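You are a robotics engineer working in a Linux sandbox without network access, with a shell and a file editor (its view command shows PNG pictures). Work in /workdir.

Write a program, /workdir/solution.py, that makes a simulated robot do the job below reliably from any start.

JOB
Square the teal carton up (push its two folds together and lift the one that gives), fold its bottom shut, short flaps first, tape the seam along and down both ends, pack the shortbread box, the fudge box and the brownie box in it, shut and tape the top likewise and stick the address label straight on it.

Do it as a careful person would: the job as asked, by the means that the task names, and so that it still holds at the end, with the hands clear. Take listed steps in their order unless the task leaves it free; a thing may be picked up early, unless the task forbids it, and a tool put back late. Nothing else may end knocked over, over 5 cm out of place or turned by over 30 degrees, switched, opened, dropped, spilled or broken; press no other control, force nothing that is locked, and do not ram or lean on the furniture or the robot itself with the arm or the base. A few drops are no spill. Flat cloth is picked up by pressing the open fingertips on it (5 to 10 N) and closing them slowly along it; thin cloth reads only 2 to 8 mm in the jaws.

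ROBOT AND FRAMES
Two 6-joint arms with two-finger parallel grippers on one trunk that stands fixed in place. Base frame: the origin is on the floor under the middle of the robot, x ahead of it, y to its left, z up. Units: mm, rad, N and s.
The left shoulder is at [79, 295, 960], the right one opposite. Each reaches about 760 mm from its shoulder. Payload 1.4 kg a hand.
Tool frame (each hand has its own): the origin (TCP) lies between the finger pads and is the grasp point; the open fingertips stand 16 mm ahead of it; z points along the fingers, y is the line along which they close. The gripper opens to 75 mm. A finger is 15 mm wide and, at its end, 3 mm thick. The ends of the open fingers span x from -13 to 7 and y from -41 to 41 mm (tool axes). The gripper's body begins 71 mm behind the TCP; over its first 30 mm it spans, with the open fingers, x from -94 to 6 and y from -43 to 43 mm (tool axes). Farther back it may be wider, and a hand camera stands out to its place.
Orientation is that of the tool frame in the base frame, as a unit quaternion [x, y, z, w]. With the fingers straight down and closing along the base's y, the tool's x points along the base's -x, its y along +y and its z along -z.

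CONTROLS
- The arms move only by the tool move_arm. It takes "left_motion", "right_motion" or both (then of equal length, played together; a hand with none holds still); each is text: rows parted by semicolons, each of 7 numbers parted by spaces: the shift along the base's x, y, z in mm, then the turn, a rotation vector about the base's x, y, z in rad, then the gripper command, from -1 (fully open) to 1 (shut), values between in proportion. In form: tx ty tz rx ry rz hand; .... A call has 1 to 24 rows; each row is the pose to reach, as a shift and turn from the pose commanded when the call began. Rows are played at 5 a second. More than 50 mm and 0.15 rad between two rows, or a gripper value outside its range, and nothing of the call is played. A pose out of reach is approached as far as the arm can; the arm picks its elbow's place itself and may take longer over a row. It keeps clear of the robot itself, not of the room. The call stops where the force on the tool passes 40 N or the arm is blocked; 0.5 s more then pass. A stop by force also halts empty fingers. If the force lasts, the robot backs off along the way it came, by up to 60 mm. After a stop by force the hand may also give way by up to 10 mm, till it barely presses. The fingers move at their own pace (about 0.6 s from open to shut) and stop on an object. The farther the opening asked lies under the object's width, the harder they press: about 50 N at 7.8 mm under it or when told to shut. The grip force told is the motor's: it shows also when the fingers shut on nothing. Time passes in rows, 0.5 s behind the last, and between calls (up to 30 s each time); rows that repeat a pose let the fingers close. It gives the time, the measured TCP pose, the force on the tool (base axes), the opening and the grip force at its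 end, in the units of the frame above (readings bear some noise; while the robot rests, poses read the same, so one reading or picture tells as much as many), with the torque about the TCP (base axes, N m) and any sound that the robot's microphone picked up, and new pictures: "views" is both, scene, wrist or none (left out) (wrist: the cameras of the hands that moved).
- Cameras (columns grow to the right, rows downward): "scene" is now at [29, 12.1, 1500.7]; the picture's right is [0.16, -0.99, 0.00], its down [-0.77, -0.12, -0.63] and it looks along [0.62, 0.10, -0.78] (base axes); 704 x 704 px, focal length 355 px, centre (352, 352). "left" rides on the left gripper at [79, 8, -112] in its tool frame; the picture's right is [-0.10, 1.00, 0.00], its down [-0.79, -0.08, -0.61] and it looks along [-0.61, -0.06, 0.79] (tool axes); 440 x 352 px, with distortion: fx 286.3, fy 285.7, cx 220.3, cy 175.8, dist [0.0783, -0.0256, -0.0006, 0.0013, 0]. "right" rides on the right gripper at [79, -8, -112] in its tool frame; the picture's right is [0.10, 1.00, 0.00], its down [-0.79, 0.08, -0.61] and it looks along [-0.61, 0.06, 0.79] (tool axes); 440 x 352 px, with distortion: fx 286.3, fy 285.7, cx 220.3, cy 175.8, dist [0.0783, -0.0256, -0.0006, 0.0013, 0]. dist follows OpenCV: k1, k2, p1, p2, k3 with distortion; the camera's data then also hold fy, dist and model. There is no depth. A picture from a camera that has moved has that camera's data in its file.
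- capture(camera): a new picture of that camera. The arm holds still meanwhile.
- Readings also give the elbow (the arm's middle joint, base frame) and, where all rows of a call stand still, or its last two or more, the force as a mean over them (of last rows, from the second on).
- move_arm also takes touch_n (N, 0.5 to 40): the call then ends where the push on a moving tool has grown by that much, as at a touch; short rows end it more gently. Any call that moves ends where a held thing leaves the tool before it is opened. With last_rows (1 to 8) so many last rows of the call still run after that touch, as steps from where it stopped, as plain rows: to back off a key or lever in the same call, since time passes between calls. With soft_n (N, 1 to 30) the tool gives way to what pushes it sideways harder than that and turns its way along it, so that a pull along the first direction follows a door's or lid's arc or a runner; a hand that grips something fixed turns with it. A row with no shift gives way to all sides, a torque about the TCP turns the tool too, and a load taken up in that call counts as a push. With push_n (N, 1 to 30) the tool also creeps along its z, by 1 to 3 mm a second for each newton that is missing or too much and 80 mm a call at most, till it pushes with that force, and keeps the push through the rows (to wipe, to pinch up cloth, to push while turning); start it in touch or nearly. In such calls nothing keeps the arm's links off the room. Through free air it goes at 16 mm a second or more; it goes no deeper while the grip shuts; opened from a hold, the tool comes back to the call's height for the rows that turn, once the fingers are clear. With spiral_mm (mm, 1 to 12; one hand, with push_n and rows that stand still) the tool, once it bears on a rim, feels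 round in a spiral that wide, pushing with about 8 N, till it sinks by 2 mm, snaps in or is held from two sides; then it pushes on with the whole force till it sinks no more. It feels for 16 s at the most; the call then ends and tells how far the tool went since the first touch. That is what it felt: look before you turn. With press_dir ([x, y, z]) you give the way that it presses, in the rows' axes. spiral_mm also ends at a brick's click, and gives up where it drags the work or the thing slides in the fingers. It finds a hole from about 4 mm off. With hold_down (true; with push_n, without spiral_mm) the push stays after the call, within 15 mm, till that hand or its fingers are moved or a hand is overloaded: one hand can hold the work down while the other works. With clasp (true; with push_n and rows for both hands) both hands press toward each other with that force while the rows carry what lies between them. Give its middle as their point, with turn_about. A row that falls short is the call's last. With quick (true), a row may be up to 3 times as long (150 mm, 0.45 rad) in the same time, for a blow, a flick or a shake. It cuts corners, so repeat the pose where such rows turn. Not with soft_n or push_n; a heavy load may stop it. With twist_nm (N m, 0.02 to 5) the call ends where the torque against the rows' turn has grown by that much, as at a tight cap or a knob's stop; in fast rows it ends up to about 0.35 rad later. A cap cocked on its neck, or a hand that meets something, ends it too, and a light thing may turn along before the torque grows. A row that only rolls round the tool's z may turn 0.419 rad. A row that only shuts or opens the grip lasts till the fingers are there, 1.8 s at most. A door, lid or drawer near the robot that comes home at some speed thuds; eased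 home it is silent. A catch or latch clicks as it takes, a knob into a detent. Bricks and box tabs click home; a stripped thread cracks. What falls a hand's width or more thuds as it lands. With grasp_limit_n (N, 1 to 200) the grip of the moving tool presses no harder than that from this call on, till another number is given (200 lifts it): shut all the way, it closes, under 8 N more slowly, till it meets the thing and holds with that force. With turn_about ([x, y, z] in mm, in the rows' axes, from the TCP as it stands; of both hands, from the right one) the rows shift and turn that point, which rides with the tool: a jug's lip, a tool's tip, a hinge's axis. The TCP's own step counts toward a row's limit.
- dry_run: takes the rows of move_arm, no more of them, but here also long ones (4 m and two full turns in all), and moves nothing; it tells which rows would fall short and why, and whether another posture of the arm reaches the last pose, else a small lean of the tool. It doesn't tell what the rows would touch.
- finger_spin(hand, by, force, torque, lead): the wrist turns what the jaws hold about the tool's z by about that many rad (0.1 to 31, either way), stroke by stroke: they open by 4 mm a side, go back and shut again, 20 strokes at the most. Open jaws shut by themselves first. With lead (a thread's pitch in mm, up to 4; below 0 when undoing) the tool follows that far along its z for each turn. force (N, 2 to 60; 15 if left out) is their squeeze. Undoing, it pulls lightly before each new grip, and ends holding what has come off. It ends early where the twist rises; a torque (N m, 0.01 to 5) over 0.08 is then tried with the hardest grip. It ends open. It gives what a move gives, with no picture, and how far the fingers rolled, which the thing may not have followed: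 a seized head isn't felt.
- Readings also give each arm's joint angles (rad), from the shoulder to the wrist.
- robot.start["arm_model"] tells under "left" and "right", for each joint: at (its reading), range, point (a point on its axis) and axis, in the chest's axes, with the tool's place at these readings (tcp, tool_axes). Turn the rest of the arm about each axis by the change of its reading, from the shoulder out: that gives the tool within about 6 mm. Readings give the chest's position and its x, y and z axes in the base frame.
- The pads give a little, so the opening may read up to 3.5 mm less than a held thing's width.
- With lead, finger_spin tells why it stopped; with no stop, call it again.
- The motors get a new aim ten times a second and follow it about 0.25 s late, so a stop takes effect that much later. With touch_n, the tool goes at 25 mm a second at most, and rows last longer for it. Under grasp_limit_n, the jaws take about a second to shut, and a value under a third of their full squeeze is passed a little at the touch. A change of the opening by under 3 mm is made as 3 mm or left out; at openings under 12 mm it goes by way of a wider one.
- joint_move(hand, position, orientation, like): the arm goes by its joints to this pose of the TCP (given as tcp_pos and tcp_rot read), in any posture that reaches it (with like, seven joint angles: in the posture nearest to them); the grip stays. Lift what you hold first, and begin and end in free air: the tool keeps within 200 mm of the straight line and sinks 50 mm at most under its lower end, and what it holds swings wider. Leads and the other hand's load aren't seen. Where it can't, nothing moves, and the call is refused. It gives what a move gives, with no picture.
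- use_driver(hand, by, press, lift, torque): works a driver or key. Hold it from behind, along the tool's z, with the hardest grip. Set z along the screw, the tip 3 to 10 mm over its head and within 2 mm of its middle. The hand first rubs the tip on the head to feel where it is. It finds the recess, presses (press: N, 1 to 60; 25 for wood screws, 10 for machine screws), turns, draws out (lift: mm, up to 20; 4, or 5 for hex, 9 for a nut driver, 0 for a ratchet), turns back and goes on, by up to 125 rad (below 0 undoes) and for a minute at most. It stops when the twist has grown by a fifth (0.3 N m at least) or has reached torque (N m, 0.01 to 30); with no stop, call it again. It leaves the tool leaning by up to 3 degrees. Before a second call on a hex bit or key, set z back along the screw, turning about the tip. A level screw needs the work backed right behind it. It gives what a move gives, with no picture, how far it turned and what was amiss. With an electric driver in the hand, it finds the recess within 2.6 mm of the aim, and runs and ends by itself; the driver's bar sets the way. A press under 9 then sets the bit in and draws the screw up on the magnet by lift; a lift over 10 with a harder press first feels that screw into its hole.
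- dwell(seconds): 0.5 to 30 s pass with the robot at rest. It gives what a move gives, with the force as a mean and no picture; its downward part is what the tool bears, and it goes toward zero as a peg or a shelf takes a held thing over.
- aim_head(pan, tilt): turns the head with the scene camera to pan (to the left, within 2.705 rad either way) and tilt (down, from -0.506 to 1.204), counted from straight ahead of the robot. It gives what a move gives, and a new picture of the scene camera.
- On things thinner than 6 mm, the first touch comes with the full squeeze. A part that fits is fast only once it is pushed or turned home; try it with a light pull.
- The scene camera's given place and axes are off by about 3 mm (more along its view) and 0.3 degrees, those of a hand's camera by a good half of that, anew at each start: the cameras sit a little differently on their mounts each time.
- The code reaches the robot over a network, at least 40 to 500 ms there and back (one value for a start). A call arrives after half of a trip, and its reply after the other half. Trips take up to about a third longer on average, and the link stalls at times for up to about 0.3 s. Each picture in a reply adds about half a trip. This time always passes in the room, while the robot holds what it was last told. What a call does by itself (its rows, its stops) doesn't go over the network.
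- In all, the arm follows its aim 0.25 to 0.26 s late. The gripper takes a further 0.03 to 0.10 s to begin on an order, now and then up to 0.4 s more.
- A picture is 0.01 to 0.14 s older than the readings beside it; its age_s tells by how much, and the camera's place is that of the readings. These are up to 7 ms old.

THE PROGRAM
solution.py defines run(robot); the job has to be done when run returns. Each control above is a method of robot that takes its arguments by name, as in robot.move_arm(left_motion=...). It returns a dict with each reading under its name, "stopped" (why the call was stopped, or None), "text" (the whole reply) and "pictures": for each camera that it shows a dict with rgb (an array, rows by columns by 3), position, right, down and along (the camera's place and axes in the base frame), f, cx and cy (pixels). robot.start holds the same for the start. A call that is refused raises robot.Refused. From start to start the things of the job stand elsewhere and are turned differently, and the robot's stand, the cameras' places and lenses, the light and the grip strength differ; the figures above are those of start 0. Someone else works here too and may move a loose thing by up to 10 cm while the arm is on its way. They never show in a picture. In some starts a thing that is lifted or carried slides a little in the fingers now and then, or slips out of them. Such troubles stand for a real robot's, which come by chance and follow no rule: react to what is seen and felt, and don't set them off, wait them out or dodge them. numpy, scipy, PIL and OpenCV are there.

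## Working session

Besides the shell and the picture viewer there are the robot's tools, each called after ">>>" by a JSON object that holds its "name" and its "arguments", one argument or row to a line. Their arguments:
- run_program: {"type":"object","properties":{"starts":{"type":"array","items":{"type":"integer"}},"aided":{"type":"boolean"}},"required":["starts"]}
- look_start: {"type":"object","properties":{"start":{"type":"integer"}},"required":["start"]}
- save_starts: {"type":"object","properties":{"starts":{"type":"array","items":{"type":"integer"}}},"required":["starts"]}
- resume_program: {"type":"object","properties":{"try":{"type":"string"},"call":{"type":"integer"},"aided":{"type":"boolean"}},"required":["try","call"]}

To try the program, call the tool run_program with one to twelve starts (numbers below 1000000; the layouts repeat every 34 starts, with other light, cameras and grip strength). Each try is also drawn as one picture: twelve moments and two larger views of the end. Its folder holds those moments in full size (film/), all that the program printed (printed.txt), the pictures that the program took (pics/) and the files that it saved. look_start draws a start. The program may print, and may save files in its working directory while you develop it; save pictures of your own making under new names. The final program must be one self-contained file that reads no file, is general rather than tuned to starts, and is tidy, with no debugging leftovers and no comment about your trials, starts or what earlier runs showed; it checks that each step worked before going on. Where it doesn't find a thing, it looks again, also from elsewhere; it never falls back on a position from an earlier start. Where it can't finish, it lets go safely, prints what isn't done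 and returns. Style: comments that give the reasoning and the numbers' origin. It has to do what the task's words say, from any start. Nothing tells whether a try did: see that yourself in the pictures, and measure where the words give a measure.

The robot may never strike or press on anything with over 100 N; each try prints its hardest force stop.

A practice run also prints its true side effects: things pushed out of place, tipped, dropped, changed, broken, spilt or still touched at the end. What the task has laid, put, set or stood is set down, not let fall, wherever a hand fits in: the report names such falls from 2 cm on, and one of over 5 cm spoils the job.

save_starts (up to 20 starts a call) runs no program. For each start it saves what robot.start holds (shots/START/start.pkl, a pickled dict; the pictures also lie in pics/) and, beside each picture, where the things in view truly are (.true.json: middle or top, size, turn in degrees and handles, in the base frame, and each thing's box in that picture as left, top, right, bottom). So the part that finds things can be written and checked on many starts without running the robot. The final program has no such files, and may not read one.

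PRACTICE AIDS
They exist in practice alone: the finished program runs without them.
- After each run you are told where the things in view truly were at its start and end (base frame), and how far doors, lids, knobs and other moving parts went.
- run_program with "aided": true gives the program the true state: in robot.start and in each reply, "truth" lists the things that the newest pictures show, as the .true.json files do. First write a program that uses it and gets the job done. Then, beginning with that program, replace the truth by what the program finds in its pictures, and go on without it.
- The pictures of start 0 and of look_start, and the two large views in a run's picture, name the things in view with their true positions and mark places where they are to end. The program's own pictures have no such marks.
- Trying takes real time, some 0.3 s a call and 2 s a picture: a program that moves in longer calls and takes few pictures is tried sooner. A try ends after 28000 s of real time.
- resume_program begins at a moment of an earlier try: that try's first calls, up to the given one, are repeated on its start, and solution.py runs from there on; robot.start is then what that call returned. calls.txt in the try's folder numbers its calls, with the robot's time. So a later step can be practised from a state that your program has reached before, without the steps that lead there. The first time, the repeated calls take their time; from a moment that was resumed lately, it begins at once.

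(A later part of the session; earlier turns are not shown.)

>>> {"name": "run_program", "arguments": {
  "starts": [300,301,302,303,304,305,306,307,308,309,310,311],
  "aided": false
}}

```text
start 300: the program ran to its end; ended at 1702 s after 609 calls; force stops 0; side effects: none; picture: runs/127_start300/film.png
truly, at the start (base frame, mm): shortbread box middle [317.0, 170.0, 759.0], turned 78.0 degrees; teal carton inside top [300.0, -120.0, 818.0], turned -88.0 degrees; fudge box middle [417.0, 128.0, 756.0], turned 70.0 degrees; brownie box middle [604.0, -102.0, 758.0], turned -88.0 degrees; address label middle [517.0, 82.0, 815.0], turned -84.0 degrees; swirl lollipop middle [398.0, 418.0, 779.0], turned -90.0 degrees; teal carton back wall middle [351.0, -268.0, 751.0], turned to 178.0 degrees (shut 90.0, open 0.0); peppermint stick middle [351.0, 358.0, 772.0], turned 0.0 degrees; swirl lollipop middle [398.0, 358.0, 779.0], turned -90.0 degrees; teal carton back bottom flap middle [263.0, -272.0, 751.0], turned to 0.0 degrees (shut 90.0, open 0.0); teal carton back top flap middle [440.0, -265.0, 751.0], turned to 0.0 degrees (shut 90.0, open 0.0); teal carton left wall middle [344.0, -88.0, 748.0], turned to 2.0 degrees (shut 90.0, open 0.0); teal carton front bottom flap middle [256.0, -122.0, 742.0], turned to 0.0 degrees (shut 90.0, open 0.0); teal carton front top flap middle [434.0, -115.0, 742.0], turned to 0.0 degrees (shut 90.0, open 0.0); teal carton left bottom flap middle [259.0, -92.0, 748.0], turned to 0.0 degrees (shut 90.0, open 0.0); teal carton left top flap middle [429.0, -85.0, 748.0], turned to 0.0 degrees (shut 90.0, open 0.0)
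truly, at the end (base frame, mm): teal carton middle [437.0, -203.0, 792.0], turned 139.0 degrees; address label middle [461.0, -176.0, 845.0], turned -130.0 degrees; swirl lollipop middle [398.0, 418.0, 779.0], turned -90.0 degrees; peppermint stick middle [351.0, 358.0, 772.0], turned 0.0 degrees; swirl lollipop middle [398.0, 358.0, 779.0], turned -90.0 degrees; grooved board middle [480.0, 630.0, 748.0], turned -90.0 degrees; gingerbread roof middle [505.0, 424.0, 792.0], turned 0.0 degrees; gingerbread roof middle [505.0, 380.0, 792.0], turned 0.0 degrees
truly, parts that move: teal carton back wall turns from 90 (shut) to 0 (open) degrees: 178 at the start, 45 to 178 on the way, 89.9 at the end; teal carton back bottom flap turns from 90 (shut) to 0 (open) degrees: 0 at the start, -59.9 to 90.3 on the way, 90.2 at the end; teal carton back top flap turns from 90 (shut) to 0 (open) degrees: 0 at the start, -14 to 90.3 on the way, 90.3 at the end; teal carton left wall turns from 90 (shut) to 0 (open) degrees: 2 at the start, 2 to 135 on the way, 90.1 at the end; teal carton front bottom flap turns from 90 (shut) to 0 (open) degrees: 0 at the start, -8.4 to 90.3 on the way, 90.2 at the end; teal carton front top flap turns from 90 (shut) to 0 (open) degrees: 0 at the start, -2.8 to 90.3 on the way, 90.2 at the end; teal carton left bottom flap turns from 90 (shut) to 0 (open) degrees: 0 at the start, 0 to 141.2 on the way, 89.7 at the end; teal carton left top flap turns from 90 (shut) to 0 (open) degrees: 0 at the start, 0 to 136.3 on the way, 90 at the end
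trying again: stopped in row 4 (right hand): the held thing left the tool; the commanded pose is now the measured one
done

start 301: the program ran to its end; ended at 1603 s after 556 calls; force stops 1, the hardest at 40 N; side effects: none; picture: runs/127_start301/film.png
truly, at the start (base frame, mm): teal carton middle [346.0, -96.0, 742.0], turned -104.0 degrees; shortbread box middle [260.0, 183.0, 759.0], turned 149.0 degrees; teal carton inside top [303.0, -85.0, 818.0], turned -104.0 degrees; fudge box middle [408.0, 109.0, 756.0], turned -113.0 degrees; brownie box middle [555.0, -64.0, 758.0], turned -84.0 degrees; address label middle [496.0, 172.0, 815.0], turned -98.0 degrees; teal carton back wall middle [311.0, -241.0, 751.0], turned to 178.0 degrees (shut 90.0, open 0.0); teal carton back top flap middle [397.0, -262.0, 751.0], turned to 0.0 degrees (shut 90.0, open 0.0); red-dotted tree biscuit middle [455.0, 292.0, 779.0], turned 0.0 degrees; teal carton back bottom flap middle [224.0, -220.0, 751.0], turned to 0.0 degrees (shut 90.0, open 0.0); teal carton front top flap middle [432.0, -117.0, 742.0], turned to 0.0 degrees (shut 90.0, open 0.0); teal carton left wall middle [353.0, -66.0, 748.0], turned to 2.0 degrees (shut 90.0, open 0.0); swirl lollipop middle [348.0, 358.0, 779.0], turned -90.0 degrees; teal carton left top flap middle [436.0, -87.0, 748.0], turned to 0.0 degrees (shut 90.0, open 0.0); label feeder middle [534.0, 167.0, 777.0], turned -98.0 degrees; teal carton front bottom flap middle [260.0, -75.0, 742.0], turned to 0.0 degrees (shut 90.0, open 0.0)
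truly, at the end (base frame, mm): teal carton middle [410.0, -219.0, 792.0], turned 134.0 degrees; address label middle [439.0, -192.0, 845.0], turned -134.0 degrees; swirl lollipop middle [348.0, 418.0, 779.0], turned -90.0 degrees; peppermint stick middle [301.0, 358.0, 772.0], turned 0.0 degrees; red tape gun middle [410.0, -464.0, 769.0], turned 15.0 degrees; swirl lollipop middle [348.0, 358.0, 779.0], turned -90.0 degrees; grooved board middle [430.0, 630.0, 748.0], turned -90.0 degrees; gingerbread roof middle [455.0, 424.0, 792.0], turned 0.0 degrees; gingerbread roof middle [455.0, 380.0, 792.0], turned 0.0 degrees; biscuit holder middle [410.0, 358.0, 755.0], turned -90.0 degrees
truly, parts that move: teal carton back wall turns from 90 (shut) to 0 (open) degrees: 178 at the start, 45 to 178 on the way, 89.9 at the end; teal carton back top flap turns from 90 (shut) to 0 (open) degrees: 0 at the start, -10.7 to 90.3 on the way, 90.3 at the end; teal carton back bottom flap turns from 90 (shut) to 0 (open) degrees: 0 at the start, -60.4 to 90.3 on the way, 90.2 at the end; teal carton front top flap turns from 90 (shut) to 0 (open) degrees: 0 at the start, 0 to 90.3 on the way, 90.2 at the end; teal carton left wall turns from 90 (shut) to 0 (open) degrees: 2 at the start, 2 to 135 on the way, 90.1 at the end; teal carton left top flap turns from 90 (shut) to 0 (open) degrees: 0 at the start, -2.9 to 136.5 on the way, 90 at the end; teal carton front bottom flap turns from 90 (shut) to 0 (open) degrees: 0 at the start, -1.1 to 90.3 on the way, 90.2 at the end; teal carton left bottom flap turns from 90 (shut) to 0 (open) degrees: 0 at the start, 0 to 140.6 on the way, 89.7 at the end
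trying again: stopped in row 6 (right hand): the force on the tool passed its limit at 40 N (the readings are from after the stop); the commanded pose is now the measured one
done

start 302: the program ran to its end; ended at 358 s after 136 calls; force stops 0; side effects: none; picture: runs/127_start302/film.png
truly, at the start (base frame, mm): teal carton middle [482.0, -13.0, 742.0], turned -62.0 degrees; shortbread box middle [411.0, 218.0, 759.0], turned -173.0 degrees; teal carton inside top [442.0, -34.0, 818.0], turned -62.0 degrees; fudge box middle [574.0, 225.0, 756.0], turned -106.0 degrees; brownie box middle [702.0, 16.0, 758.0], turned -84.0 degrees; address label middle [670.0, 211.0, 815.0], turned -84.0 degrees; teal carton left bottom flap middle [393.0, -26.0, 748.0], turned to 0.0 degrees (shut 90.0, open 0.0); teal carton front bottom flap middle [403.0, -55.0, 742.0], turned to 0.0 degrees (shut 90.0, open 0.0); teal carton left wall middle [468.0, 13.0, 748.0], turned to 2.0 degrees (shut 90.0, open 0.0); teal carton back bottom flap middle [473.0, -187.0, 751.0], turned to 0.0 degrees (shut 90.0, open 0.0); peppermint stick middle [451.0, 408.0, 772.0], turned 0.0 degrees; swirl lollipop middle [498.0, 408.0, 779.0], turned -90.0 degrees; teal carton back wall middle [552.0, -146.0, 751.0], turned to 178.0 degrees (shut 90.0, open 0.0); teal carton left top flap middle [543.0, 53.0, 748.0], turned to 0.0 degrees (shut 90.0, open 0.0); teal carton front top flap middle [560.0, 28.0, 742.0], turned to 0.0 degrees (shut 90.0, open 0.0); swirl lollipop middle [498.0, 468.0, 779.0], turned -90.0 degrees
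truly, at the end (base frame, mm): shortbread box middle [411.0, 218.0, 759.0], turned -173.0 degrees; teal carton inside top [436.0, -65.0, 818.0], turned -88.0 degrees; fudge box middle [574.0, 225.0, 756.0], turned -106.0 degrees; brownie box middle [702.0, 16.0, 758.0], turned -84.0 degrees; address label middle [670.0, 211.0, 815.0], turned -84.0 degrees; peppermint stick middle [451.0, 408.0, 772.0], turned 0.0 degrees; swirl lollipop middle [498.0, 468.0, 779.0], turned -90.0 degrees; swirl lollipop middle [498.0, 408.0, 779.0], turned -90.0 degrees
truly, parts that move: teal carton left bottom flap turns from 90 (shut) to 0 (open) degrees: 0 at the start, 0 to 0 on the way, 0 at the end; teal carton front bottom flap turns from 90 (shut) to 0 (open) degrees: 0 at the start, 0 to 0 on the way, 0 at the end; teal carton left wall turns from 90 (shut) to 0 (open) degrees: 2 at the start, 2 to 2 on the way, 2 at the end; teal carton back bottom flap turns from 90 (shut) to 0 (open) degrees: 0 at the start, 0 to 0 on the way, 0 at the end; teal carton back wall turns from 90 (shut) to 0 (open) degrees: 178 at the start, 178 to 178 on the way, 178 at the end; teal carton left top flap turns from 90 (shut) to 0 (open) degrees: 0 at the start, 0 to 0 on the way, 0 at the end; teal carton front top flap turns from 90 (shut) to 0 (open) degrees: 0 at the start, 0 to 0 on the way, 0 at the end; teal carton back top flap turns from 90 (shut) to 0 (open) degrees: 0 at the start, 0 to 0 on the way, 0 at the end
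trying again: a pose is out of the left arm's reach
trying again: a pose is out of the left arm's reach
trying again: a pose is out of the left arm's reach
stopped: a pose is out of the left arm's reach
not done: make room, square the carton up, fold the bottom, tape the bottom, turn the carton over, pack the boxes, fold the top, tape the top, put the tape gun back, stick the label on

start 303: the program ran to its end; ended at 1883 s after 666 calls; force stops 0; side effects: none; picture: runs/127_start303/film.png
truly, at the start (base frame, mm): shortbread box middle [373.0, 58.0, 759.0], turned 49.0 degrees; teal carton inside top [382.0, -242.0, 818.0], turned -89.0 degrees; fudge box middle [514.0, 53.0, 756.0], turned -96.0 degrees; brownie box middle [650.0, -241.0, 758.0], turned 85.0 degrees; address label middle [614.0, 56.0, 815.0], turned -70.0 degrees; swirl lollipop middle [448.0, 318.0, 779.0], turned -90.0 degrees; teal carton front bottom flap middle [338.0, -242.0, 742.0], turned to 0.0 degrees (shut 90.0, open 0.0); peppermint stick middle [401.0, 258.0, 772.0], turned 0.0 degrees; teal carton left bottom flap middle [341.0, -212.0, 748.0], turned to 0.0 degrees (shut 90.0, open 0.0); swirl lollipop middle [448.0, 258.0, 779.0], turned -90.0 degrees; teal carton back bottom flap middle [340.0, -392.0, 751.0], turned to 0.0 degrees (shut 90.0, open 0.0); teal carton left wall middle [426.0, -211.0, 748.0], turned to 2.0 degrees (shut 90.0, open 0.0); teal carton back wall middle [429.0, -391.0, 751.0], turned to 178.0 degrees (shut 90.0, open 0.0); gingerbread roof middle [555.0, 324.0, 792.0], turned 0.0 degrees; biscuit holder middle [510.0, 258.0, 755.0], turned -90.0 degrees; gingerbread roof middle [555.0, 280.0, 792.0], turned 0.0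 degrees
truly, at the end (base frame, mm): teal carton middle [434.0, -188.0, 792.0], turned 134.0 degrees; address label middle [614.0, 56.0, 815.0], turned -70.0 degrees; gingerbread fence middle [425.0, 758.0, 767.0], turned 0.0 degrees
truly, parts that move: teal carton front bottom flap turns from 90 (shut) to 0 (open) degrees: 0 at the start, -4.3 to 90.3 on the way, 90.2 at the end; teal carton left bottom flap turns from 90 (shut) to 0 (open) degrees: 0 at the start, 0 to 142.4 on the way, 89.7 at the end; teal carton back bottom flap turns from 90 (shut) to 0 (open) degrees: 0 at the start, -60.1 to 90.4 on the way, 90.2 at the end; teal carton left wall turns from 90 (shut) to 0 (open) degrees: 2 at the start, 2 to 135 on the way, 90.2 at the end; teal carton back wall turns from 90 (shut) to 0 (open) degrees: 178 at the start, 45 to 178 on the way, 89.8 at the end; teal carton left top flap turns from 90 (shut) to 0 (open) degrees: 0 at the start, -1.5 to 136.5 on the way, 89.9 at the end; teal carton front top flap turns from 90 (shut) to 0 (open) degrees: 0 at the start, -3.1 to 90.3 on the way, 90.2 at the end; teal carton back top flap turns from 90 (shut) to 0 (open) degrees: 0 at the start, -13.2 to 90.3 on the way, 90.2 at the end
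trying again: the carton has moved
trying again: stopped in row 4 (right hand): the held thing left the tool; the commanded pose is now the measured one
trying again: the label is not on the carton
trying again: the label is not on the carton
trying again: the label is not on the carton
stopped: the label is not on the carton
not done: stick the label on

start 304: the program ran to its end; ended at 2097 s after 799 calls; force stops 0; side effects: none; picture: runs/127_start304/film.png
truly, at the start (base frame, mm): shortbread box middle [371.0, 93.0, 759.0], turned -93.0 degrees; teal carton inside top [449.0, -134.0, 818.0], turned -85.0 degrees; fudge box middle [468.0, 123.0, 756.0], turned 121.0 degrees; brownie box middle [645.0, -66.0, 758.0], turned -83.0 degrees; address label middle [587.0, 122.0, 815.0], turned -86.0 degrees; swirl lollipop middle [448.0, 368.0, 779.0], turned -90.0 degrees; peppermint stick middle [401.0, 308.0, 772.0], turned 0.0 degrees; swirl lollipop middle [448.0, 308.0, 779.0], turned -90.0 degrees; teal carton front bottom flap middle [405.0, -138.0, 742.0], turned to 0.0 degrees (shut 90.0, open 0.0); teal carton left bottom flap middle [407.0, -108.0, 748.0], turned to 0.0 degrees (shut 90.0, open 0.0); teal carton back bottom flap middle [418.0, -287.0, 751.0], turned to 0.0 degrees (shut 90.0, open 0.0); gingerbread roof middle [555.0, 374.0, 792.0], turned 0.0 degrees; biscuit holder middle [510.0, 308.0, 755.0], turned -90.0 degrees; gingerbread roof middle [555.0, 330.0, 792.0], turned 0.0 degrees; grooved board middle [530.0, 580.0, 748.0], turned -90.0 degrees; teal carton left wall middle [491.0, -101.0, 748.0], turned to 2.0 degrees (shut 90.0, open 0.0)
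truly, at the end (base frame, mm): teal carton middle [409.0, -192.0, 792.0], turned 139.0 degrees; address label middle [435.0, -166.0, 845.0], turned -129.0 degrees; red tape gun middle [491.0, -547.0, 769.0], turned 6.0 degrees; swirl lollipop middle [448.0, 368.0, 779.0], turned -90.0 degrees; gingerbread fence middle [425.0, 808.0, 767.0], turned 0.0 degrees; peppermint stick middle [401.0, 308.0, 772.0], turned 0.0 degrees
truly, parts that move: teal carton front bottom flap turns from 90 (shut) to 0 (open) degrees: 0 at the start, -7.8 to 90.4 on the way, 90 at the end; teal carton left bottom flap turns from 90 (shut) to 0 (open) degrees: 0 at the start, 0 to 153.6 on the way, 89.7 at the end; teal carton back bottom flap turns from 90 (shut) to 0 (open) degrees: 0 at the start, -59.7 to 90.5 on the way, 90 at the end; teal carton left wall turns from 90 (shut) to 0 (open) degrees: 2 at the start, 2 to 135 on the way, 90.2 at the end; teal carton left top flap turns from 90 (shut) to 0 (open) degrees: 0 at the start, -1.9 to 136.5 on the way, 90 at the end; teal carton front top flap turns from 90 (shut) to 0 (open) degrees: 0 at the start, -2.6 to 90.3 on the way, 90.2 at the end; teal carton back wall turns from 90 (shut) to 0 (open) degrees: 178 at the start, 45 to 178 on the way, 89.8 at the end; teal carton back top flap turns from 90 (shut) to 0 (open) degrees: 0 at the start, -14.3 to 90.3 on the way, 90.3 at the end
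trying again: stopped in row 7 (left hand): the arm was blocked; the commanded pose is now the measured one
done

start 305: the program ran to its end; ended at 1473 s after 533 calls; force stops 0; side effects: none; picture: runs/127_start305/film.png
truly, at the start (base frame, mm): teal carton middle [398.0, -3.0, 742.0], turned -84.0 degrees; shortbread box middle [249.0, 246.0, 759.0], turned -123.0 degrees; teal carton inside top [353.0, -7.0, 818.0], turned -84.0 degrees; fudge box middle [397.0, 188.0, 756.0], turned -162.0 degrees; brownie box middle [557.0, 11.0, 758.0], turned -85.0 degrees; address label middle [488.0, 247.0, 815.0], turned -89.0 degrees; red tape gun middle [417.0, -335.0, 769.0], turned 2.0 degrees; label feeder middle [526.0, 248.0, 777.0], turned -89.0 degrees; red-dotted tree biscuit middle [455.0, 392.0, 779.0], turned 0.0 degrees; swirl lollipop middle [348.0, 458.0, 779.0], turned -90.0 degrees; teal carton right bottom flap middle [331.0, -190.0, 744.0], turned to -0.0 degrees (shut 90.0, open 0.0); teal carton left bottom flap middle [310.0, 19.0, 748.0], turned to 0.0 degrees (shut 90.0, open 0.0); teal carton left wall middle [395.0, 27.0, 748.0], turned to 2.0 degrees (shut 90.0, open 0.0); peppermint stick middle [301.0, 458.0, 772.0], turned 0.0 degrees; green-dotted tree biscuit middle [455.0, 436.0, 783.0], turned 0.0 degrees; teal carton back bottom flap middle [324.0, -161.0, 751.0], turned to 0.0 degrees (shut 90.0, open 0.0)
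truly, at the end (base frame, mm): teal carton middle [400.0, -202.0, 792.0], turned 136.0 degrees; address label middle [426.0, -173.0, 845.0], turned -132.0 degrees; swirl lollipop middle [348.0, 518.0, 779.0], turned -90.0 degrees; peppermint stick middle [301.0, 458.0, 772.0], turned 0.0 degrees; swirl lollipop middle [348.0, 458.0, 779.0], turned -90.0 degrees; gingerbread roof middle [455.0, 524.0, 792.0], turned 0.0 degrees; gingerbread roof middle [455.0, 480.0, 792.0], turned 0.0 degrees; biscuit holder middle [410.0, 458.0, 755.0], turned -90.0 degrees; green-dotted tree biscuit middle [455.0, 436.0, 783.0], turned 0.0 degrees; grooved board middle [430.0, 730.0, 748.0], turned -90.0 degrees; red-dotted tree biscuit middle [455.0, 392.0, 779.0], turned 0.0 degrees; red tape gun middle [416.0, -339.0, 769.0], turned 2.0 degrees
truly, parts that move: teal carton right bottom flap turns from 90 (shut) to 0 (open) degrees: -0 at the start, -4 to 134.3 on the way, 89.9 at the end; teal carton left bottom flap turns from 90 (shut) to 0 (open) degrees: 0 at the start, 0 to 140.7 on the way, 89.7 at the end; teal carton left wall turns from 90 (shut) to 0 (open) degrees: 2 at the start, 2 to 135 on the way, 90.1 at the end; teal carton back bottom flap turns from 90 (shut) to 0 (open) degrees: 0 at the start, -60 to 90.3 on the way, 90 at the end; teal carton front bottom flap turns from 90 (shut) to 0 (open) degrees: 0 at the start, 0 to 90.3 on the way, 90 at the end; teal carton left top flap turns from 90 (shut) to 0 (open) degrees: 0 at the start, -0.1 to 136.5 on the way, 90 at the end; teal carton front top flap turns from 90 (shut) to 0 (open) degrees: 0 at the start, -2.2 to 90.3 on the way, 90.2 at the end; teal carton back wall turns from 90 (shut) to 0 (open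) degrees: 178 at the start, 45 to 178 on the way, 89.8 at the end
done

start 306: the program ran to its end; ended at 1197 s after 484 calls; force stops 0; side effects: none; picture: runs/127_start306/film.png
truly, at the start (base frame, mm): teal carton middle [486.0, -29.0, 742.0], turned -80.0 degrees; shortbread box middle [407.0, 251.0, 759.0], turned 3.0 degrees; teal carton inside top [442.0, -37.0, 818.0], turned -80.0 degrees; fudge box middle [555.0, 188.0, 756.0], turned -115.0 degrees; brownie box middle [649.0, 81.0, 758.0], turned 11.0 degrees; address label middle [687.0, 233.0, 815.0], turned -115.0 degrees; teal carton front bottom flap middle [398.0, -45.0, 742.0], turned to 0.0 degrees (shut 90.0, open 0.0); teal carton back bottom flap middle [425.0, -193.0, 751.0], turned to 0.0 degrees (shut 90.0, open 0.0); teal carton left bottom flap middle [397.0, -15.0, 748.0], turned to 0.0 degrees (shut 90.0, open 0.0); teal carton left wall middle [480.0, 0.0, 748.0], turned to 2.0 degrees (shut 90.0, open 0.0); teal carton back wall middle [512.0, -177.0, 751.0], turned to 178.0 degrees (shut 90.0, open 0.0); peppermint stick middle [451.0, 408.0, 772.0], turned 0.0 degrees; swirl lollipop middle [498.0, 408.0, 779.0], turned -90.0 degrees; teal carton left top flap middle [564.0, 15.0, 748.0], turned to 0.0 degrees (shut 90.0, open 0.0); teal carton front top flap middle [573.0, -14.0, 742.0], turned to 0.0 degrees (shut 90.0, open 0.0); teal carton back top flap middle [599.0, -161.0, 751.0], turned to 0.0 degrees (shut 90.0, open 0.0)
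truly, at the end (base frame, mm): teal carton middle [450.0, -185.0, 792.0], turned 135.0 degrees; shortbread box middle [637.0, 69.0, 759.0], turned 1.0 degrees; teal carton inside top [504.0, -131.0, 748.0], turned 135.0 degrees; fudge box middle [555.0, 188.0, 756.0], turned -115.0 degrees; brownie box middle [412.0, 125.0, 758.0], turned -20.0 degrees; address label middle [687.0, 233.0, 815.0], turned -115.0 degrees; swirl lollipop middle [498.0, 468.0, 779.0], turned -90.0 degrees; peppermint stick middle [451.0, 408.0, 772.0], turned 0.0 degrees; red tape gun middle [476.0, -449.0, 769.0], turned 51.0 degrees; swirl lollipop middle [498.0, 408.0, 779.0], turned -90.0 degrees
truly, parts that move: teal carton front bottom flap turns from 90 (shut) to 0 (open) degrees: 0 at the start, -0.1 to 90.3 on the way, 90.2 at the end; teal carton back bottom flap turns from 90 (shut) to 0 (open) degrees: 0 at the start, -59.2 to 90.3 on the way, 90.2 at the end; teal carton left bottom flap turns from 90 (shut) to 0 (open) degrees: 0 at the start, 0 to 139.2 on the way, 89.9 at the end; teal carton left wall turns from 90 (shut) to 0 (open) degrees: 2 at the start, 2 to 135 on the way, 90 at the end; teal carton back wall turns from 90 (shut) to 0 (open) degrees: 178 at the start, 45 to 178 on the way, 90 at the end; teal carton left top flap turns from 90 (shut) to 0 (open) degrees: 0 at the start, -0.2 to 0 on the way, -0.2 at the end; teal carton front top flap turns from 90 (shut) to 0 (open) degrees: 0 at the start, 0 to 2.5 on the way, 1.1 at the end; teal carton back top flap turns from 90 (shut) to 0 (open) degrees: 0 at the start, -12 to 2 on the way, -0.1 at the end
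trying again: a pose is out of the right arm's reach
trying again: a pose is out of the right arm's reach
trying again: a pose is out of the right arm's reach
stopped: a pose is out of the right arm's reach
not done: pack the boxes, fold the top, tape the top, put the tape gun back, stick the label on

start 307: the program ran to its end; ended at 1891 s after 659 calls; force stops 0; side effects: shortbread box was let fall 2 cm into its place; picture: runs/127_start307/film.png
truly, at the start (base frame, mm): teal carton middle [386.0, -149.0, 742.0], turned -85.0 degrees; shortbread box middle [458.0, 19.0, 759.0], turned 18.0 degrees; teal carton inside top [341.0, -153.0, 818.0], turned -85.0 degrees; fudge box middle [426.0, 113.0, 756.0], turned -13.0 degrees; brownie box middle [663.0, -52.0, 758.0], turned 94.0 degrees; address label middle [589.0, 118.0, 815.0], turned -94.0 degrees; teal carton left wall middle [383.0, -119.0, 748.0], turned to 2.0 degrees (shut 90.0, open 0.0); teal carton left bottom flap middle [299.0, -126.0, 748.0], turned to 0.0 degrees (shut 90.0, open 0.0); teal carton front bottom flap middle [297.0, -156.0, 742.0], turned to 0.0 degrees (shut 90.0, open 0.0); teal carton back wall middle [398.0, -298.0, 751.0], turned to 178.0 degrees (shut 90.0, open 0.0); teal carton back bottom flap middle [310.0, -306.0, 751.0], turned to 0.0 degrees (shut 90.0, open 0.0); teal carton left top flap middle [468.0, -112.0, 748.0], turned to 0.0 degrees (shut 90.0, open 0.0); teal carton front top flap middle [474.0, -141.0, 742.0], turned to 0.0 degrees (shut 90.0, open 0.0); teal carton back top flap middle [487.0, -291.0, 751.0], turned to 0.0 degrees (shut 90.0, open 0.0); peppermint stick middle [401.0, 308.0, 772.0], turned 0.0 degrees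; swirl lollipop middle [448.0, 308.0, 779.0], turned -90.0 degrees
truly, at the end (base frame, mm): teal carton middle [422.0, -187.0, 792.0], turned 137.0 degrees; address label middle [447.0, -163.0, 845.0], turned -133.0 degrees; red tape gun middle [467.0, -515.0, 769.0], turned 5.0 degrees; swirl lollipop middle [448.0, 368.0, 779.0], turned -90.0 degrees; gingerbread fence middle [425.0, 808.0, 767.0], turned 0.0 degrees; peppermint stick middle [401.0, 308.0, 772.0], turned 0.0 degrees
truly, parts that move: teal carton left wall turns from 90 (shut) to 0 (open) degrees: 2 at the start, 2 to 135 on the way, 90.1 at the end; teal carton left bottom flap turns from 90 (shut) to 0 (open) degrees: 0 at the start, 0 to 144.1 on the way, 89.7 at the end; teal carton front bottom flap turns from 90 (shut) to 0 (open) degrees: 0 at the start, 0 to 90.3 on the way, 90 at the end; teal carton back wall turns from 90 (shut) to 0 (open) degrees: 178 at the start, 45 to 178 on the way, 89.9 at the end; teal carton back bottom flap turns from 90 (shut) to 0 (open) degrees: 0 at the start, -59 to 90.3 on the way, 90 at the end; teal carton left top flap turns from 90 (shut) to 0 (open) degrees: 0 at the start, -1.1 to 136.5 on the way, 90 at the end; teal carton front top flap turns from 90 (shut) to 0 (open) degrees: 0 at the start, -1.3 to 90.3 on the way, 90.2 at the end; teal carton back top flap turns from 90 (shut) to 0 (open) degrees: 0 at the start, -14 to 90.3 on the way, 90.3 at the end
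trying again: stopped in row 8 (right hand): the held thing left the tool; the commanded pose is now the measured one
done

start 308: the program ran to its end; ended at 1479 s after 575 calls; force stops 0; side effects: none; picture: runs/127_start308/film.png
truly, at the start (base frame, mm): teal carton middle [438.0, -74.0, 742.0], turned -92.0 degrees; shortbread box middle [376.0, 121.0, 759.0], turned -147.0 degrees; teal carton inside top [393.0, -72.0, 818.0], turned -92.0 degrees; fudge box middle [376.0, 223.0, 756.0], turned 2.0 degrees; brownie box middle [611.0, -57.0, 758.0], turned -75.0 degrees; address label middle [516.0, 233.0, 815.0], turned -89.0 degrees; label feeder middle [554.0, 234.0, 777.0], turned -89.0 degrees; teal carton front bottom flap middle [349.0, -70.0, 742.0], turned to 0.0 degrees (shut 90.0, open 0.0); teal carton left bottom flap middle [354.0, -40.0, 748.0], turned to 0.0 degrees (shut 90.0, open 0.0); swirl lollipop middle [398.0, 408.0, 779.0], turned -90.0 degrees; red-dotted tree biscuit middle [505.0, 342.0, 779.0], turned 0.0 degrees; peppermint stick middle [351.0, 408.0, 772.0], turned 0.0 degrees; teal carton back bottom flap middle [344.0, -220.0, 751.0], turned to 0.0 degrees (shut 90.0, open 0.0); teal carton left wall middle [439.0, -43.0, 748.0], turned to 2.0 degrees (shut 90.0, open 0.0); green-dotted tree biscuit middle [505.0, 386.0, 783.0], turned 0.0 degrees; biscuit holder middle [460.0, 408.0, 755.0], turned -90.0 degrees
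truly, at the end (base frame, mm): teal carton middle [415.0, -193.0, 792.0], turned 139.0 degrees; address label middle [434.0, -165.0, 845.0], turned -129.0 degrees; swirl lollipop middle [398.0, 468.0, 779.0], turned -90.0 degrees; peppermint stick middle [351.0, 408.0, 772.0], turned 0.0 degrees; swirl lollipop middle [398.0, 408.0, 779.0], turned -90.0 degrees; gingerbread roof middle [505.0, 474.0, 792.0], turned 0.0 degrees; grooved board middle [480.0, 680.0, 748.0], turned -90.0 degrees
truly, parts that move: teal carton front bottom flap turns from 90 (shut) to 0 (open) degrees: 0 at the start, -1.5 to 90.3 on the way, 90 at the end; teal carton left bottom flap turns from 90 (shut) to 0 (open) degrees: 0 at the start, 0 to 141.8 on the way, 89.7 at the end; teal carton back bottom flap turns from 90 (shut) to 0 (open) degrees: 0 at the start, -59.5 to 90.3 on the way, 90 at the end; teal carton left wall turns from 90 (shut) to 0 (open) degrees: 2 at the start, 2 to 135 on the way, 90.1 at the end; teal carton left top flap turns from 90 (shut) to 0 (open) degrees: 0 at the start, 0 to 136.5 on the way, 90 at the end; teal carton back wall turns from 90 (shut) to 0 (open) degrees: 178 at the start, 45 to 178 on the way, 89.9 at the end; teal carton front top flap turns from 90 (shut) to 0 (open) degrees: 0 at the start, -2.6 to 90.3 on the way, 90.2 at the end; teal carton back top flap turns from 90 (shut) to 0 (open) degrees: 0 at the start, -12.8 to 90.3 on the way, 90.3 at the end
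trying again: stopped in row 7 (left hand): the arm was blocked; the commanded pose is now the measured one
trying again: stopped in row 10 (left hand): the arm was blocked; the commanded pose is now the measured one
done

start 309: the program ran to its end; ended at 1588 s after 597 calls; force stops 0; side effects: none; picture: runs/127_start309/film.png
truly, at the start (base frame, mm): shortbread box middle [281.0, -4.0, 759.0], turned 100.0 degrees; teal carton inside top [330.0, -205.0, 818.0], turned -90.0 degrees; fudge box middle [406.0, -51.0, 756.0], turned -8.0 degrees; brownie box middle [560.0, -170.0, 758.0], turned -90.0 degrees; address label middle [493.0, 45.0, 815.0], turned -90.0 degrees; swirl lollipop middle [348.0, 318.0, 779.0], turned -90.0 degrees; swirl lollipop middle [348.0, 258.0, 779.0], turned -90.0 degrees; peppermint stick middle [301.0, 258.0, 772.0], turned 0.0 degrees; gingerbread roof middle [455.0, 324.0, 792.0], turned 0.0 degrees; gingerbread roof middle [455.0, 280.0, 792.0], turned 0.0 degrees; biscuit holder middle [410.0, 258.0, 755.0], turned -90.0 degrees; teal carton back bottom flap middle [286.0, -355.0, 751.0], turned to 0.0 degrees (shut 90.0, open 0.0); teal carton front bottom flap middle [286.0, -205.0, 742.0], turned to 0.0 degrees (shut 90.0, open 0.0); green-dotted tree biscuit middle [455.0, 236.0, 783.0], turned 0.0 degrees; teal carton left bottom flap middle [290.0, -175.0, 748.0], turned to 0.0 degrees (shut 90.0, open 0.0); teal carton back wall middle [375.0, -355.0, 751.0], turned to 178.0 degrees (shut 90.0, open 0.0)
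truly, at the end (base frame, mm): teal carton middle [418.0, -235.0, 792.0], turned 125.0 degrees; address label middle [453.0, -211.0, 845.0], turned -147.0 degrees; gingerbread fence middle [325.0, 758.0, 767.0], turned 0.0 degrees; grooved board middle [430.0, 530.0, 748.0], turned -90.0 degrees; red tape gun middle [407.0, -577.0, 769.0], turned 3.0 degrees; swirl lollipop middle [348.0, 318.0, 779.0], turned -90.0 degrees; gable with a door middle [455.0, 736.0, 813.0], turned 0.0 degrees; gable with a window middle [455.0, 780.0, 813.0], turned 0.0 degrees; peppermint stick middle [301.0, 258.0, 772.0], turned 0.0 degrees; swirl lollipop middle [348.0, 258.0, 779.0], turned -90.0 degrees; biscuit holder middle [410.0, 802.0, 750.0], turned -90.0 degrees; gingerbread roof middle [455.0, 324.0, 792.0], turned 0.0 degrees
truly, parts that move: teal carton back bottom flap turns from 90 (shut) to 0 (open) degrees: 0 at the start, -58.3 to 90.3 on the way, 90 at the end; teal carton front bottom flap turns from 90 (shut) to 0 (open) degrees: 0 at the start, -8.5 to 90.3 on the way, 90 at the end; teal carton left bottom flap turns from 90 (shut) to 0 (open) degrees: 0 at the start, 0 to 131.7 on the way, 89.7 at the end; teal carton back wall turns from 90 (shut) to 0 (open) degrees: 178 at the start, 45 to 178 on the way, 89.8 at the end; teal carton left wall turns from 90 (shut) to 0 (open) degrees: 2 at the start, 2 to 135 on the way, 90.2 at the end; teal carton left top flap turns from 90 (shut) to 0 (open) degrees: 0 at the start, -1.4 to 136.5 on the way, 90 at the end; teal carton front top flap turns from 90 (shut) to 0 (open) degrees: 0 at the start, -2.2 to 90.3 on the way, 90.2 at the end; teal carton back top flap turns from 90 (shut) to 0 (open) degrees: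 0 at the start, -9.9 to 90.3 on the way, 90.3 at the end
trying again: a flap could not be bent
trying again: stopped in row 8 (right hand): the held thing left the tool; the commanded pose is now the measured one
done

start 310: the program ran to its end; ended at 1772 s after 623 calls; force stops 1, the hardest at 40 N; side effects: none; picture: runs/127_start310/film.png
truly, at the start (base frame, mm): teal carton middle [371.0, -35.0, 742.0], turned -87.0 degrees; shortbread box middle [317.0, 213.0, 759.0], turned -123.0 degrees; teal carton inside top [326.0, -38.0, 818.0], turned -87.0 degrees; fudge box middle [477.0, 236.0, 756.0], turned 49.0 degrees; brownie box middle [599.0, 20.0, 758.0], turned -90.0 degrees; address label middle [566.0, 211.0, 815.0], turned -89.0 degrees; teal carton front bottom flap middle [282.0, -40.0, 742.0], turned to 0.0 degrees (shut 90.0, open 0.0); teal carton left bottom flap middle [284.0, -10.0, 748.0], turned to 0.0 degrees (shut 90.0, open 0.0); teal carton back bottom flap middle [290.0, -190.0, 751.0], turned to 0.0 degrees (shut 90.0, open 0.0); teal carton left wall middle [369.0, -5.0, 748.0], turned to 2.0 degrees (shut 90.0, open 0.0); teal carton back wall middle [379.0, -185.0, 751.0], turned to 178.0 degrees (shut 90.0, open 0.0); teal carton front top flap middle [459.0, -30.0, 742.0], turned to 0.0 degrees (shut 90.0, open 0.0); teal carton left top flap middle [454.0, -1.0, 748.0], turned to 0.0 degrees (shut 90.0, open 0.0); teal carton back top flap middle [468.0, -180.0, 751.0], turned to 0.0 degrees (shut 90.0, open 0.0); red-dotted tree biscuit middle [505.0, 342.0, 779.0], turned 0.0 degrees; swirl lollipop middle [398.0, 408.0, 779.0], turned -90.0 degrees
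truly, at the end (base frame, mm): teal carton middle [416.0, -192.0, 792.0], turned 134.0 degrees; address label middle [446.0, -165.0, 845.0], turned -135.0 degrees; swirl lollipop middle [398.0, 468.0, 779.0], turned -90.0 degrees; peppermint stick middle [351.0, 408.0, 772.0], turned 0.0 degrees; swirl lollipop middle [398.0, 408.0, 779.0], turned -90.0 degrees; gingerbread roof middle [505.0, 474.0, 792.0], turned 0.0 degrees; grooved board middle [480.0, 680.0, 748.0], turned -90.0 degrees; gingerbread roof middle [505.0, 430.0, 792.0], turned 0.0 degrees; biscuit holder middle [460.0, 408.0, 755.0], turned -90.0 degrees; red tape gun middle [461.0, -418.0, 769.0], turned -7.0 degrees; green-dotted tree biscuit middle [505.0, 386.0, 783.0], turned 0.0 degrees
truly, parts that move: teal carton front bottom flap turns from 90 (shut) to 0 (open) degrees: 0 at the start, 0 to 90.3 on the way, 90.2 at the end; teal carton left bottom flap turns from 90 (shut) to 0 (open) degrees: 0 at the start, 0 to 135.9 on the way, 89.7 at the end; teal carton back bottom flap turns from 90 (shut) to 0 (open) degrees: 0 at the start, -59.1 to 90.3 on the way, 90.2 at the end; teal carton left wall turns from 90 (shut) to 0 (open) degrees: 2 at the start, 2 to 135 on the way, 90.1 at the end; teal carton back wall turns from 90 (shut) to 0 (open) degrees: 178 at the start, 45 to 178 on the way, 89.9 at the end; teal carton front top flap turns from 90 (shut) to 0 (open) degrees: 0 at the start, -3.6 to 90.3 on the way, 90.2 at the end; teal carton left top flap turns from 90 (shut) to 0 (open) degrees: 0 at the start, 0 to 136.4 on the way, 90 at the end; teal carton back top flap turns from 90 (shut) to 0 (open) degrees: 0 at the start, -13 to 90.3 on the way, 90.3 at the end
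trying again: stopped in row 6 (right hand): the force on the tool passed its limit at 40 N (the readings are from after the stop); the commanded pose is now the measured one
trying again: the brownie box has moved
trying again: the fudge box has moved
done

start 311: the program ran to its end; ended at 1590 s after 608 calls; force stops 0; side effects: none; picture: runs/127_start311/film.png
truly, at the start (base frame, mm): teal carton middle [470.0, -224.0, 742.0], turned -59.0 degrees; shortbread box middle [450.0, 98.0, 759.0], turned 26.0 degrees; teal carton inside top [431.0, -246.0, 818.0], turned -59.0 degrees; fudge box middle [550.0, -24.0, 756.0], turned -90.0 degrees; brownie box middle [689.0, -85.0, 758.0], turned -82.0 degrees; address label middle [649.0, 80.0, 815.0], turned -110.0 degrees; teal carton left bottom flap middle [381.0, -241.0, 748.0], turned to 0.0 degrees (shut 90.0, open 0.0); teal carton front bottom flap middle [393.0, -269.0, 742.0], turned to 0.0 degrees (shut 90.0, open 0.0); teal carton left wall middle [454.0, -198.0, 748.0], turned to 2.0 degrees (shut 90.0, open 0.0); swirl lollipop middle [498.0, 318.0, 779.0], turned -90.0 degrees; teal carton left top flap middle [527.0, -154.0, 748.0], turned to 0.0 degrees (shut 90.0, open 0.0); peppermint stick middle [451.0, 258.0, 772.0], turned 0.0 degrees; teal carton front top flap middle [546.0, -178.0, 742.0], turned to 0.0 degrees (shut 90.0, open 0.0); swirl lollipop middle [498.0, 258.0, 779.0], turned -90.0 degrees; teal carton back bottom flap middle [470.0, -398.0, 751.0], turned to 0.0 degrees (shut 90.0, open 0.0); teal carton back wall middle [547.0, -352.0, 751.0], turned to 178.0 degrees (shut 90.0, open 0.0)
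truly, at the end (base frame, mm): teal carton middle [458.0, -189.0, 792.0], turned 138.0 degrees; address label middle [483.0, -166.0, 845.0], turned -132.0 degrees; gingerbread fence middle [475.0, 758.0, 767.0], turned 0.0 degrees
truly, parts that move: teal carton left bottom flap turns from 90 (shut) to 0 (open) degrees: 0 at the start, 0 to 151 on the way, 89.7 at the end; teal carton front bottom flap turns from 90 (shut) to 0 (open) degrees: 0 at the start, -9.2 to 90.2 on the way, 90 at the end; teal carton left wall turns from 90 (shut) to 0 (open) degrees: 2 at the start, 2 to 135 on the way, 90.4 at the end; teal carton left top flap turns from 90 (shut) to 0 (open) degrees: 0 at the start, -0.7 to 136.4 on the way, 90 at the end; teal carton front top flap turns from 90 (shut) to 0 (open) degrees: 0 at the start, -1.5 to 90.3 on the way, 90.2 at the end; teal carton back bottom flap turns from 90 (shut) to 0 (open) degrees: 0 at the start, -59.4 to 90.4 on the way, 90 at the end; teal carton back wall turns from 90 (shut) to 0 (open) degrees: 178 at the start, 45 to 178 on the way, 89.6 at the end; teal carton back top flap turns from 90 (shut) to 0 (open) degrees: 0 at the start, -14.2 to 90.3 on the way, 90.3 at the end
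done
```

```bash
cd /workdir; cp -r v2 v2_ctx23; cp solution.py tmp/solution_127.py; ls runs/127_start303/pics | grep png | tail -50 | tr '\n' ' '; echo; tail -75 runs/127_start303/calls.txt | tr '\n' ';'; echo; ls runs/127_start302/pics | grep png | tail -22 | tr '\n' ' '; echo;  ls runs/127_start306/pics | grep png | tail -42 | tr '\n' ' '
```

```text
414_scene.png 415_scene.png 417_right.png 419_right.png 421_right.png 429_scene.png 432_right.png 442_scene.png 445_left.png 452_left.png 456_right.png 469_scene.png 471_scene.png 481_scene.png 483_scene.png 493_scene.png 496_scene.png 513_scene.png 515_scene.png 526_scene.png 529_scene.png 540_scene.png 542_right.png 549_left.png 553_scene.png 599_scene.png 601_right.png 608_scene.png 611_left.png 621_scene.png 624_right.png 627_right.png 631_scene.png 632_scene.png 635_left.png 645_scene.png 648_right.png 651_right.png 655_scene.png 656_scene.png 659_left.png 669_scene.png 672_right.png 675_right.png 679_scene.png 680_scene.png 683_left.png 693_scene.png 696_right.png 699_right.png 
592 1677.2 s move_arm;593 1679.0 s move_arm;594 1682.3 s move_arm;595 1682.7 s capture;596 1683.5 s capture;597 1689.9 s move_arm;598 1691.5 s move_arm;599 1691.8 s capture;600 1694.9 s move_arm;601 1696.7 s move_arm;602 1698.4 s move_arm;603 1702.7 s move_arm;604 1706.7 s move_arm;605 1711.0 s move_arm;606 1715.3 s move_arm;607 1721.0 s move_arm;608 1722.8 s move_arm;609 1723.1 s capture;610 1729.3 s move_arm;611 1731.8 s move_arm;612 1732.1 s capture;613 1738.0 s move_arm;614 1741.1 s move_arm;615 1741.4 s capture;616 1743.2 s move_arm;617 1745.0 s move_arm;618 1749.0 s move_arm;619 1749.4 s capture;620 1750.2 s capture;621 1756.3 s move_arm;622 1757.7 s move_arm;623 1758.1 s capture;624 1761.3 s move_arm;625 1763.2 s move_arm;626 1765.2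 s move_arm;627 1769.5 s move_arm;628 1773.6 s move_arm;629 1777.8 s move_arm;630 1782.1 s move_arm;631 1787.7 s move_arm;632 1789.6 s move_arm;633 1789.9 s capture;634 1796.2 s move_arm;635 1799.0 s move_arm;636 1799.4 s capture;637 1805.4 s move_arm;638 1808.4 s move_arm;639 1808.8 s capture;640 1811.0 s move_arm;641 1812.9 s move_arm;642 1816.3 s move_arm;643 1816.7 s capture;644 1817.6 s capture;645 1823.6 s move_arm;646 1825.0 s move_arm;647 1825.3 s capture;648 1828.5 s move_arm;649 1830.3 s move_arm;650 1832.1 s move_arm;651 1836.3 s move_arm;652 1840.4 s move_arm;653 1844.6 s move_arm;654 1848.9 s move_arm;655 1854.5 s move_arm;656 1856.4 s move_arm;657 1856.7 s capture;658 1863.0 s move_arm;659 1865.8 s move_arm;660 1866.2 s capture;661 1872.2 s move_arm;662 1875.2 s move_arm;663 1875.6 s capture;664 1877.4 s move_arm;665 1879.2 s move_arm;666 1883.2 s move_arm;
081_left.png 083_left.png 088_right.png 091_right.png 095_right.png 098_right.png 102_scene.png 103_scene.png 106_right.png 114_scene.png 125_scene.png 127_left.png 132_scene.png 135_left.png 140_right.png 143_left.png 148_scene.png 151_left.png 153_left.png 158_scene.png 161_left.png 163_left.png 
358_scene.png 360_left.png 367_left.png 369_left.png 376_left.png 379_left.png 386_left.png 388_left.png 395_left.png 398_scene.png 399_scene.png 401_left.png 403_left.png 410_left.png 412_left.png 419_left.png 421_left.png 429_left.png 431_left.png 438_left.png 441_scene.png 442_scene.png 444_left.png 446_left.png 453_left.png 455_left.png 462_left.png 464_left.png 472_left.png 474_left.png 481_left.png 484_scene.png 485_scene.png 487_left.png 489_left.png 496_left.png 498_left.png 505_left.png 507_left.png 515_left.png 517_left.png 524_left.png 
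```

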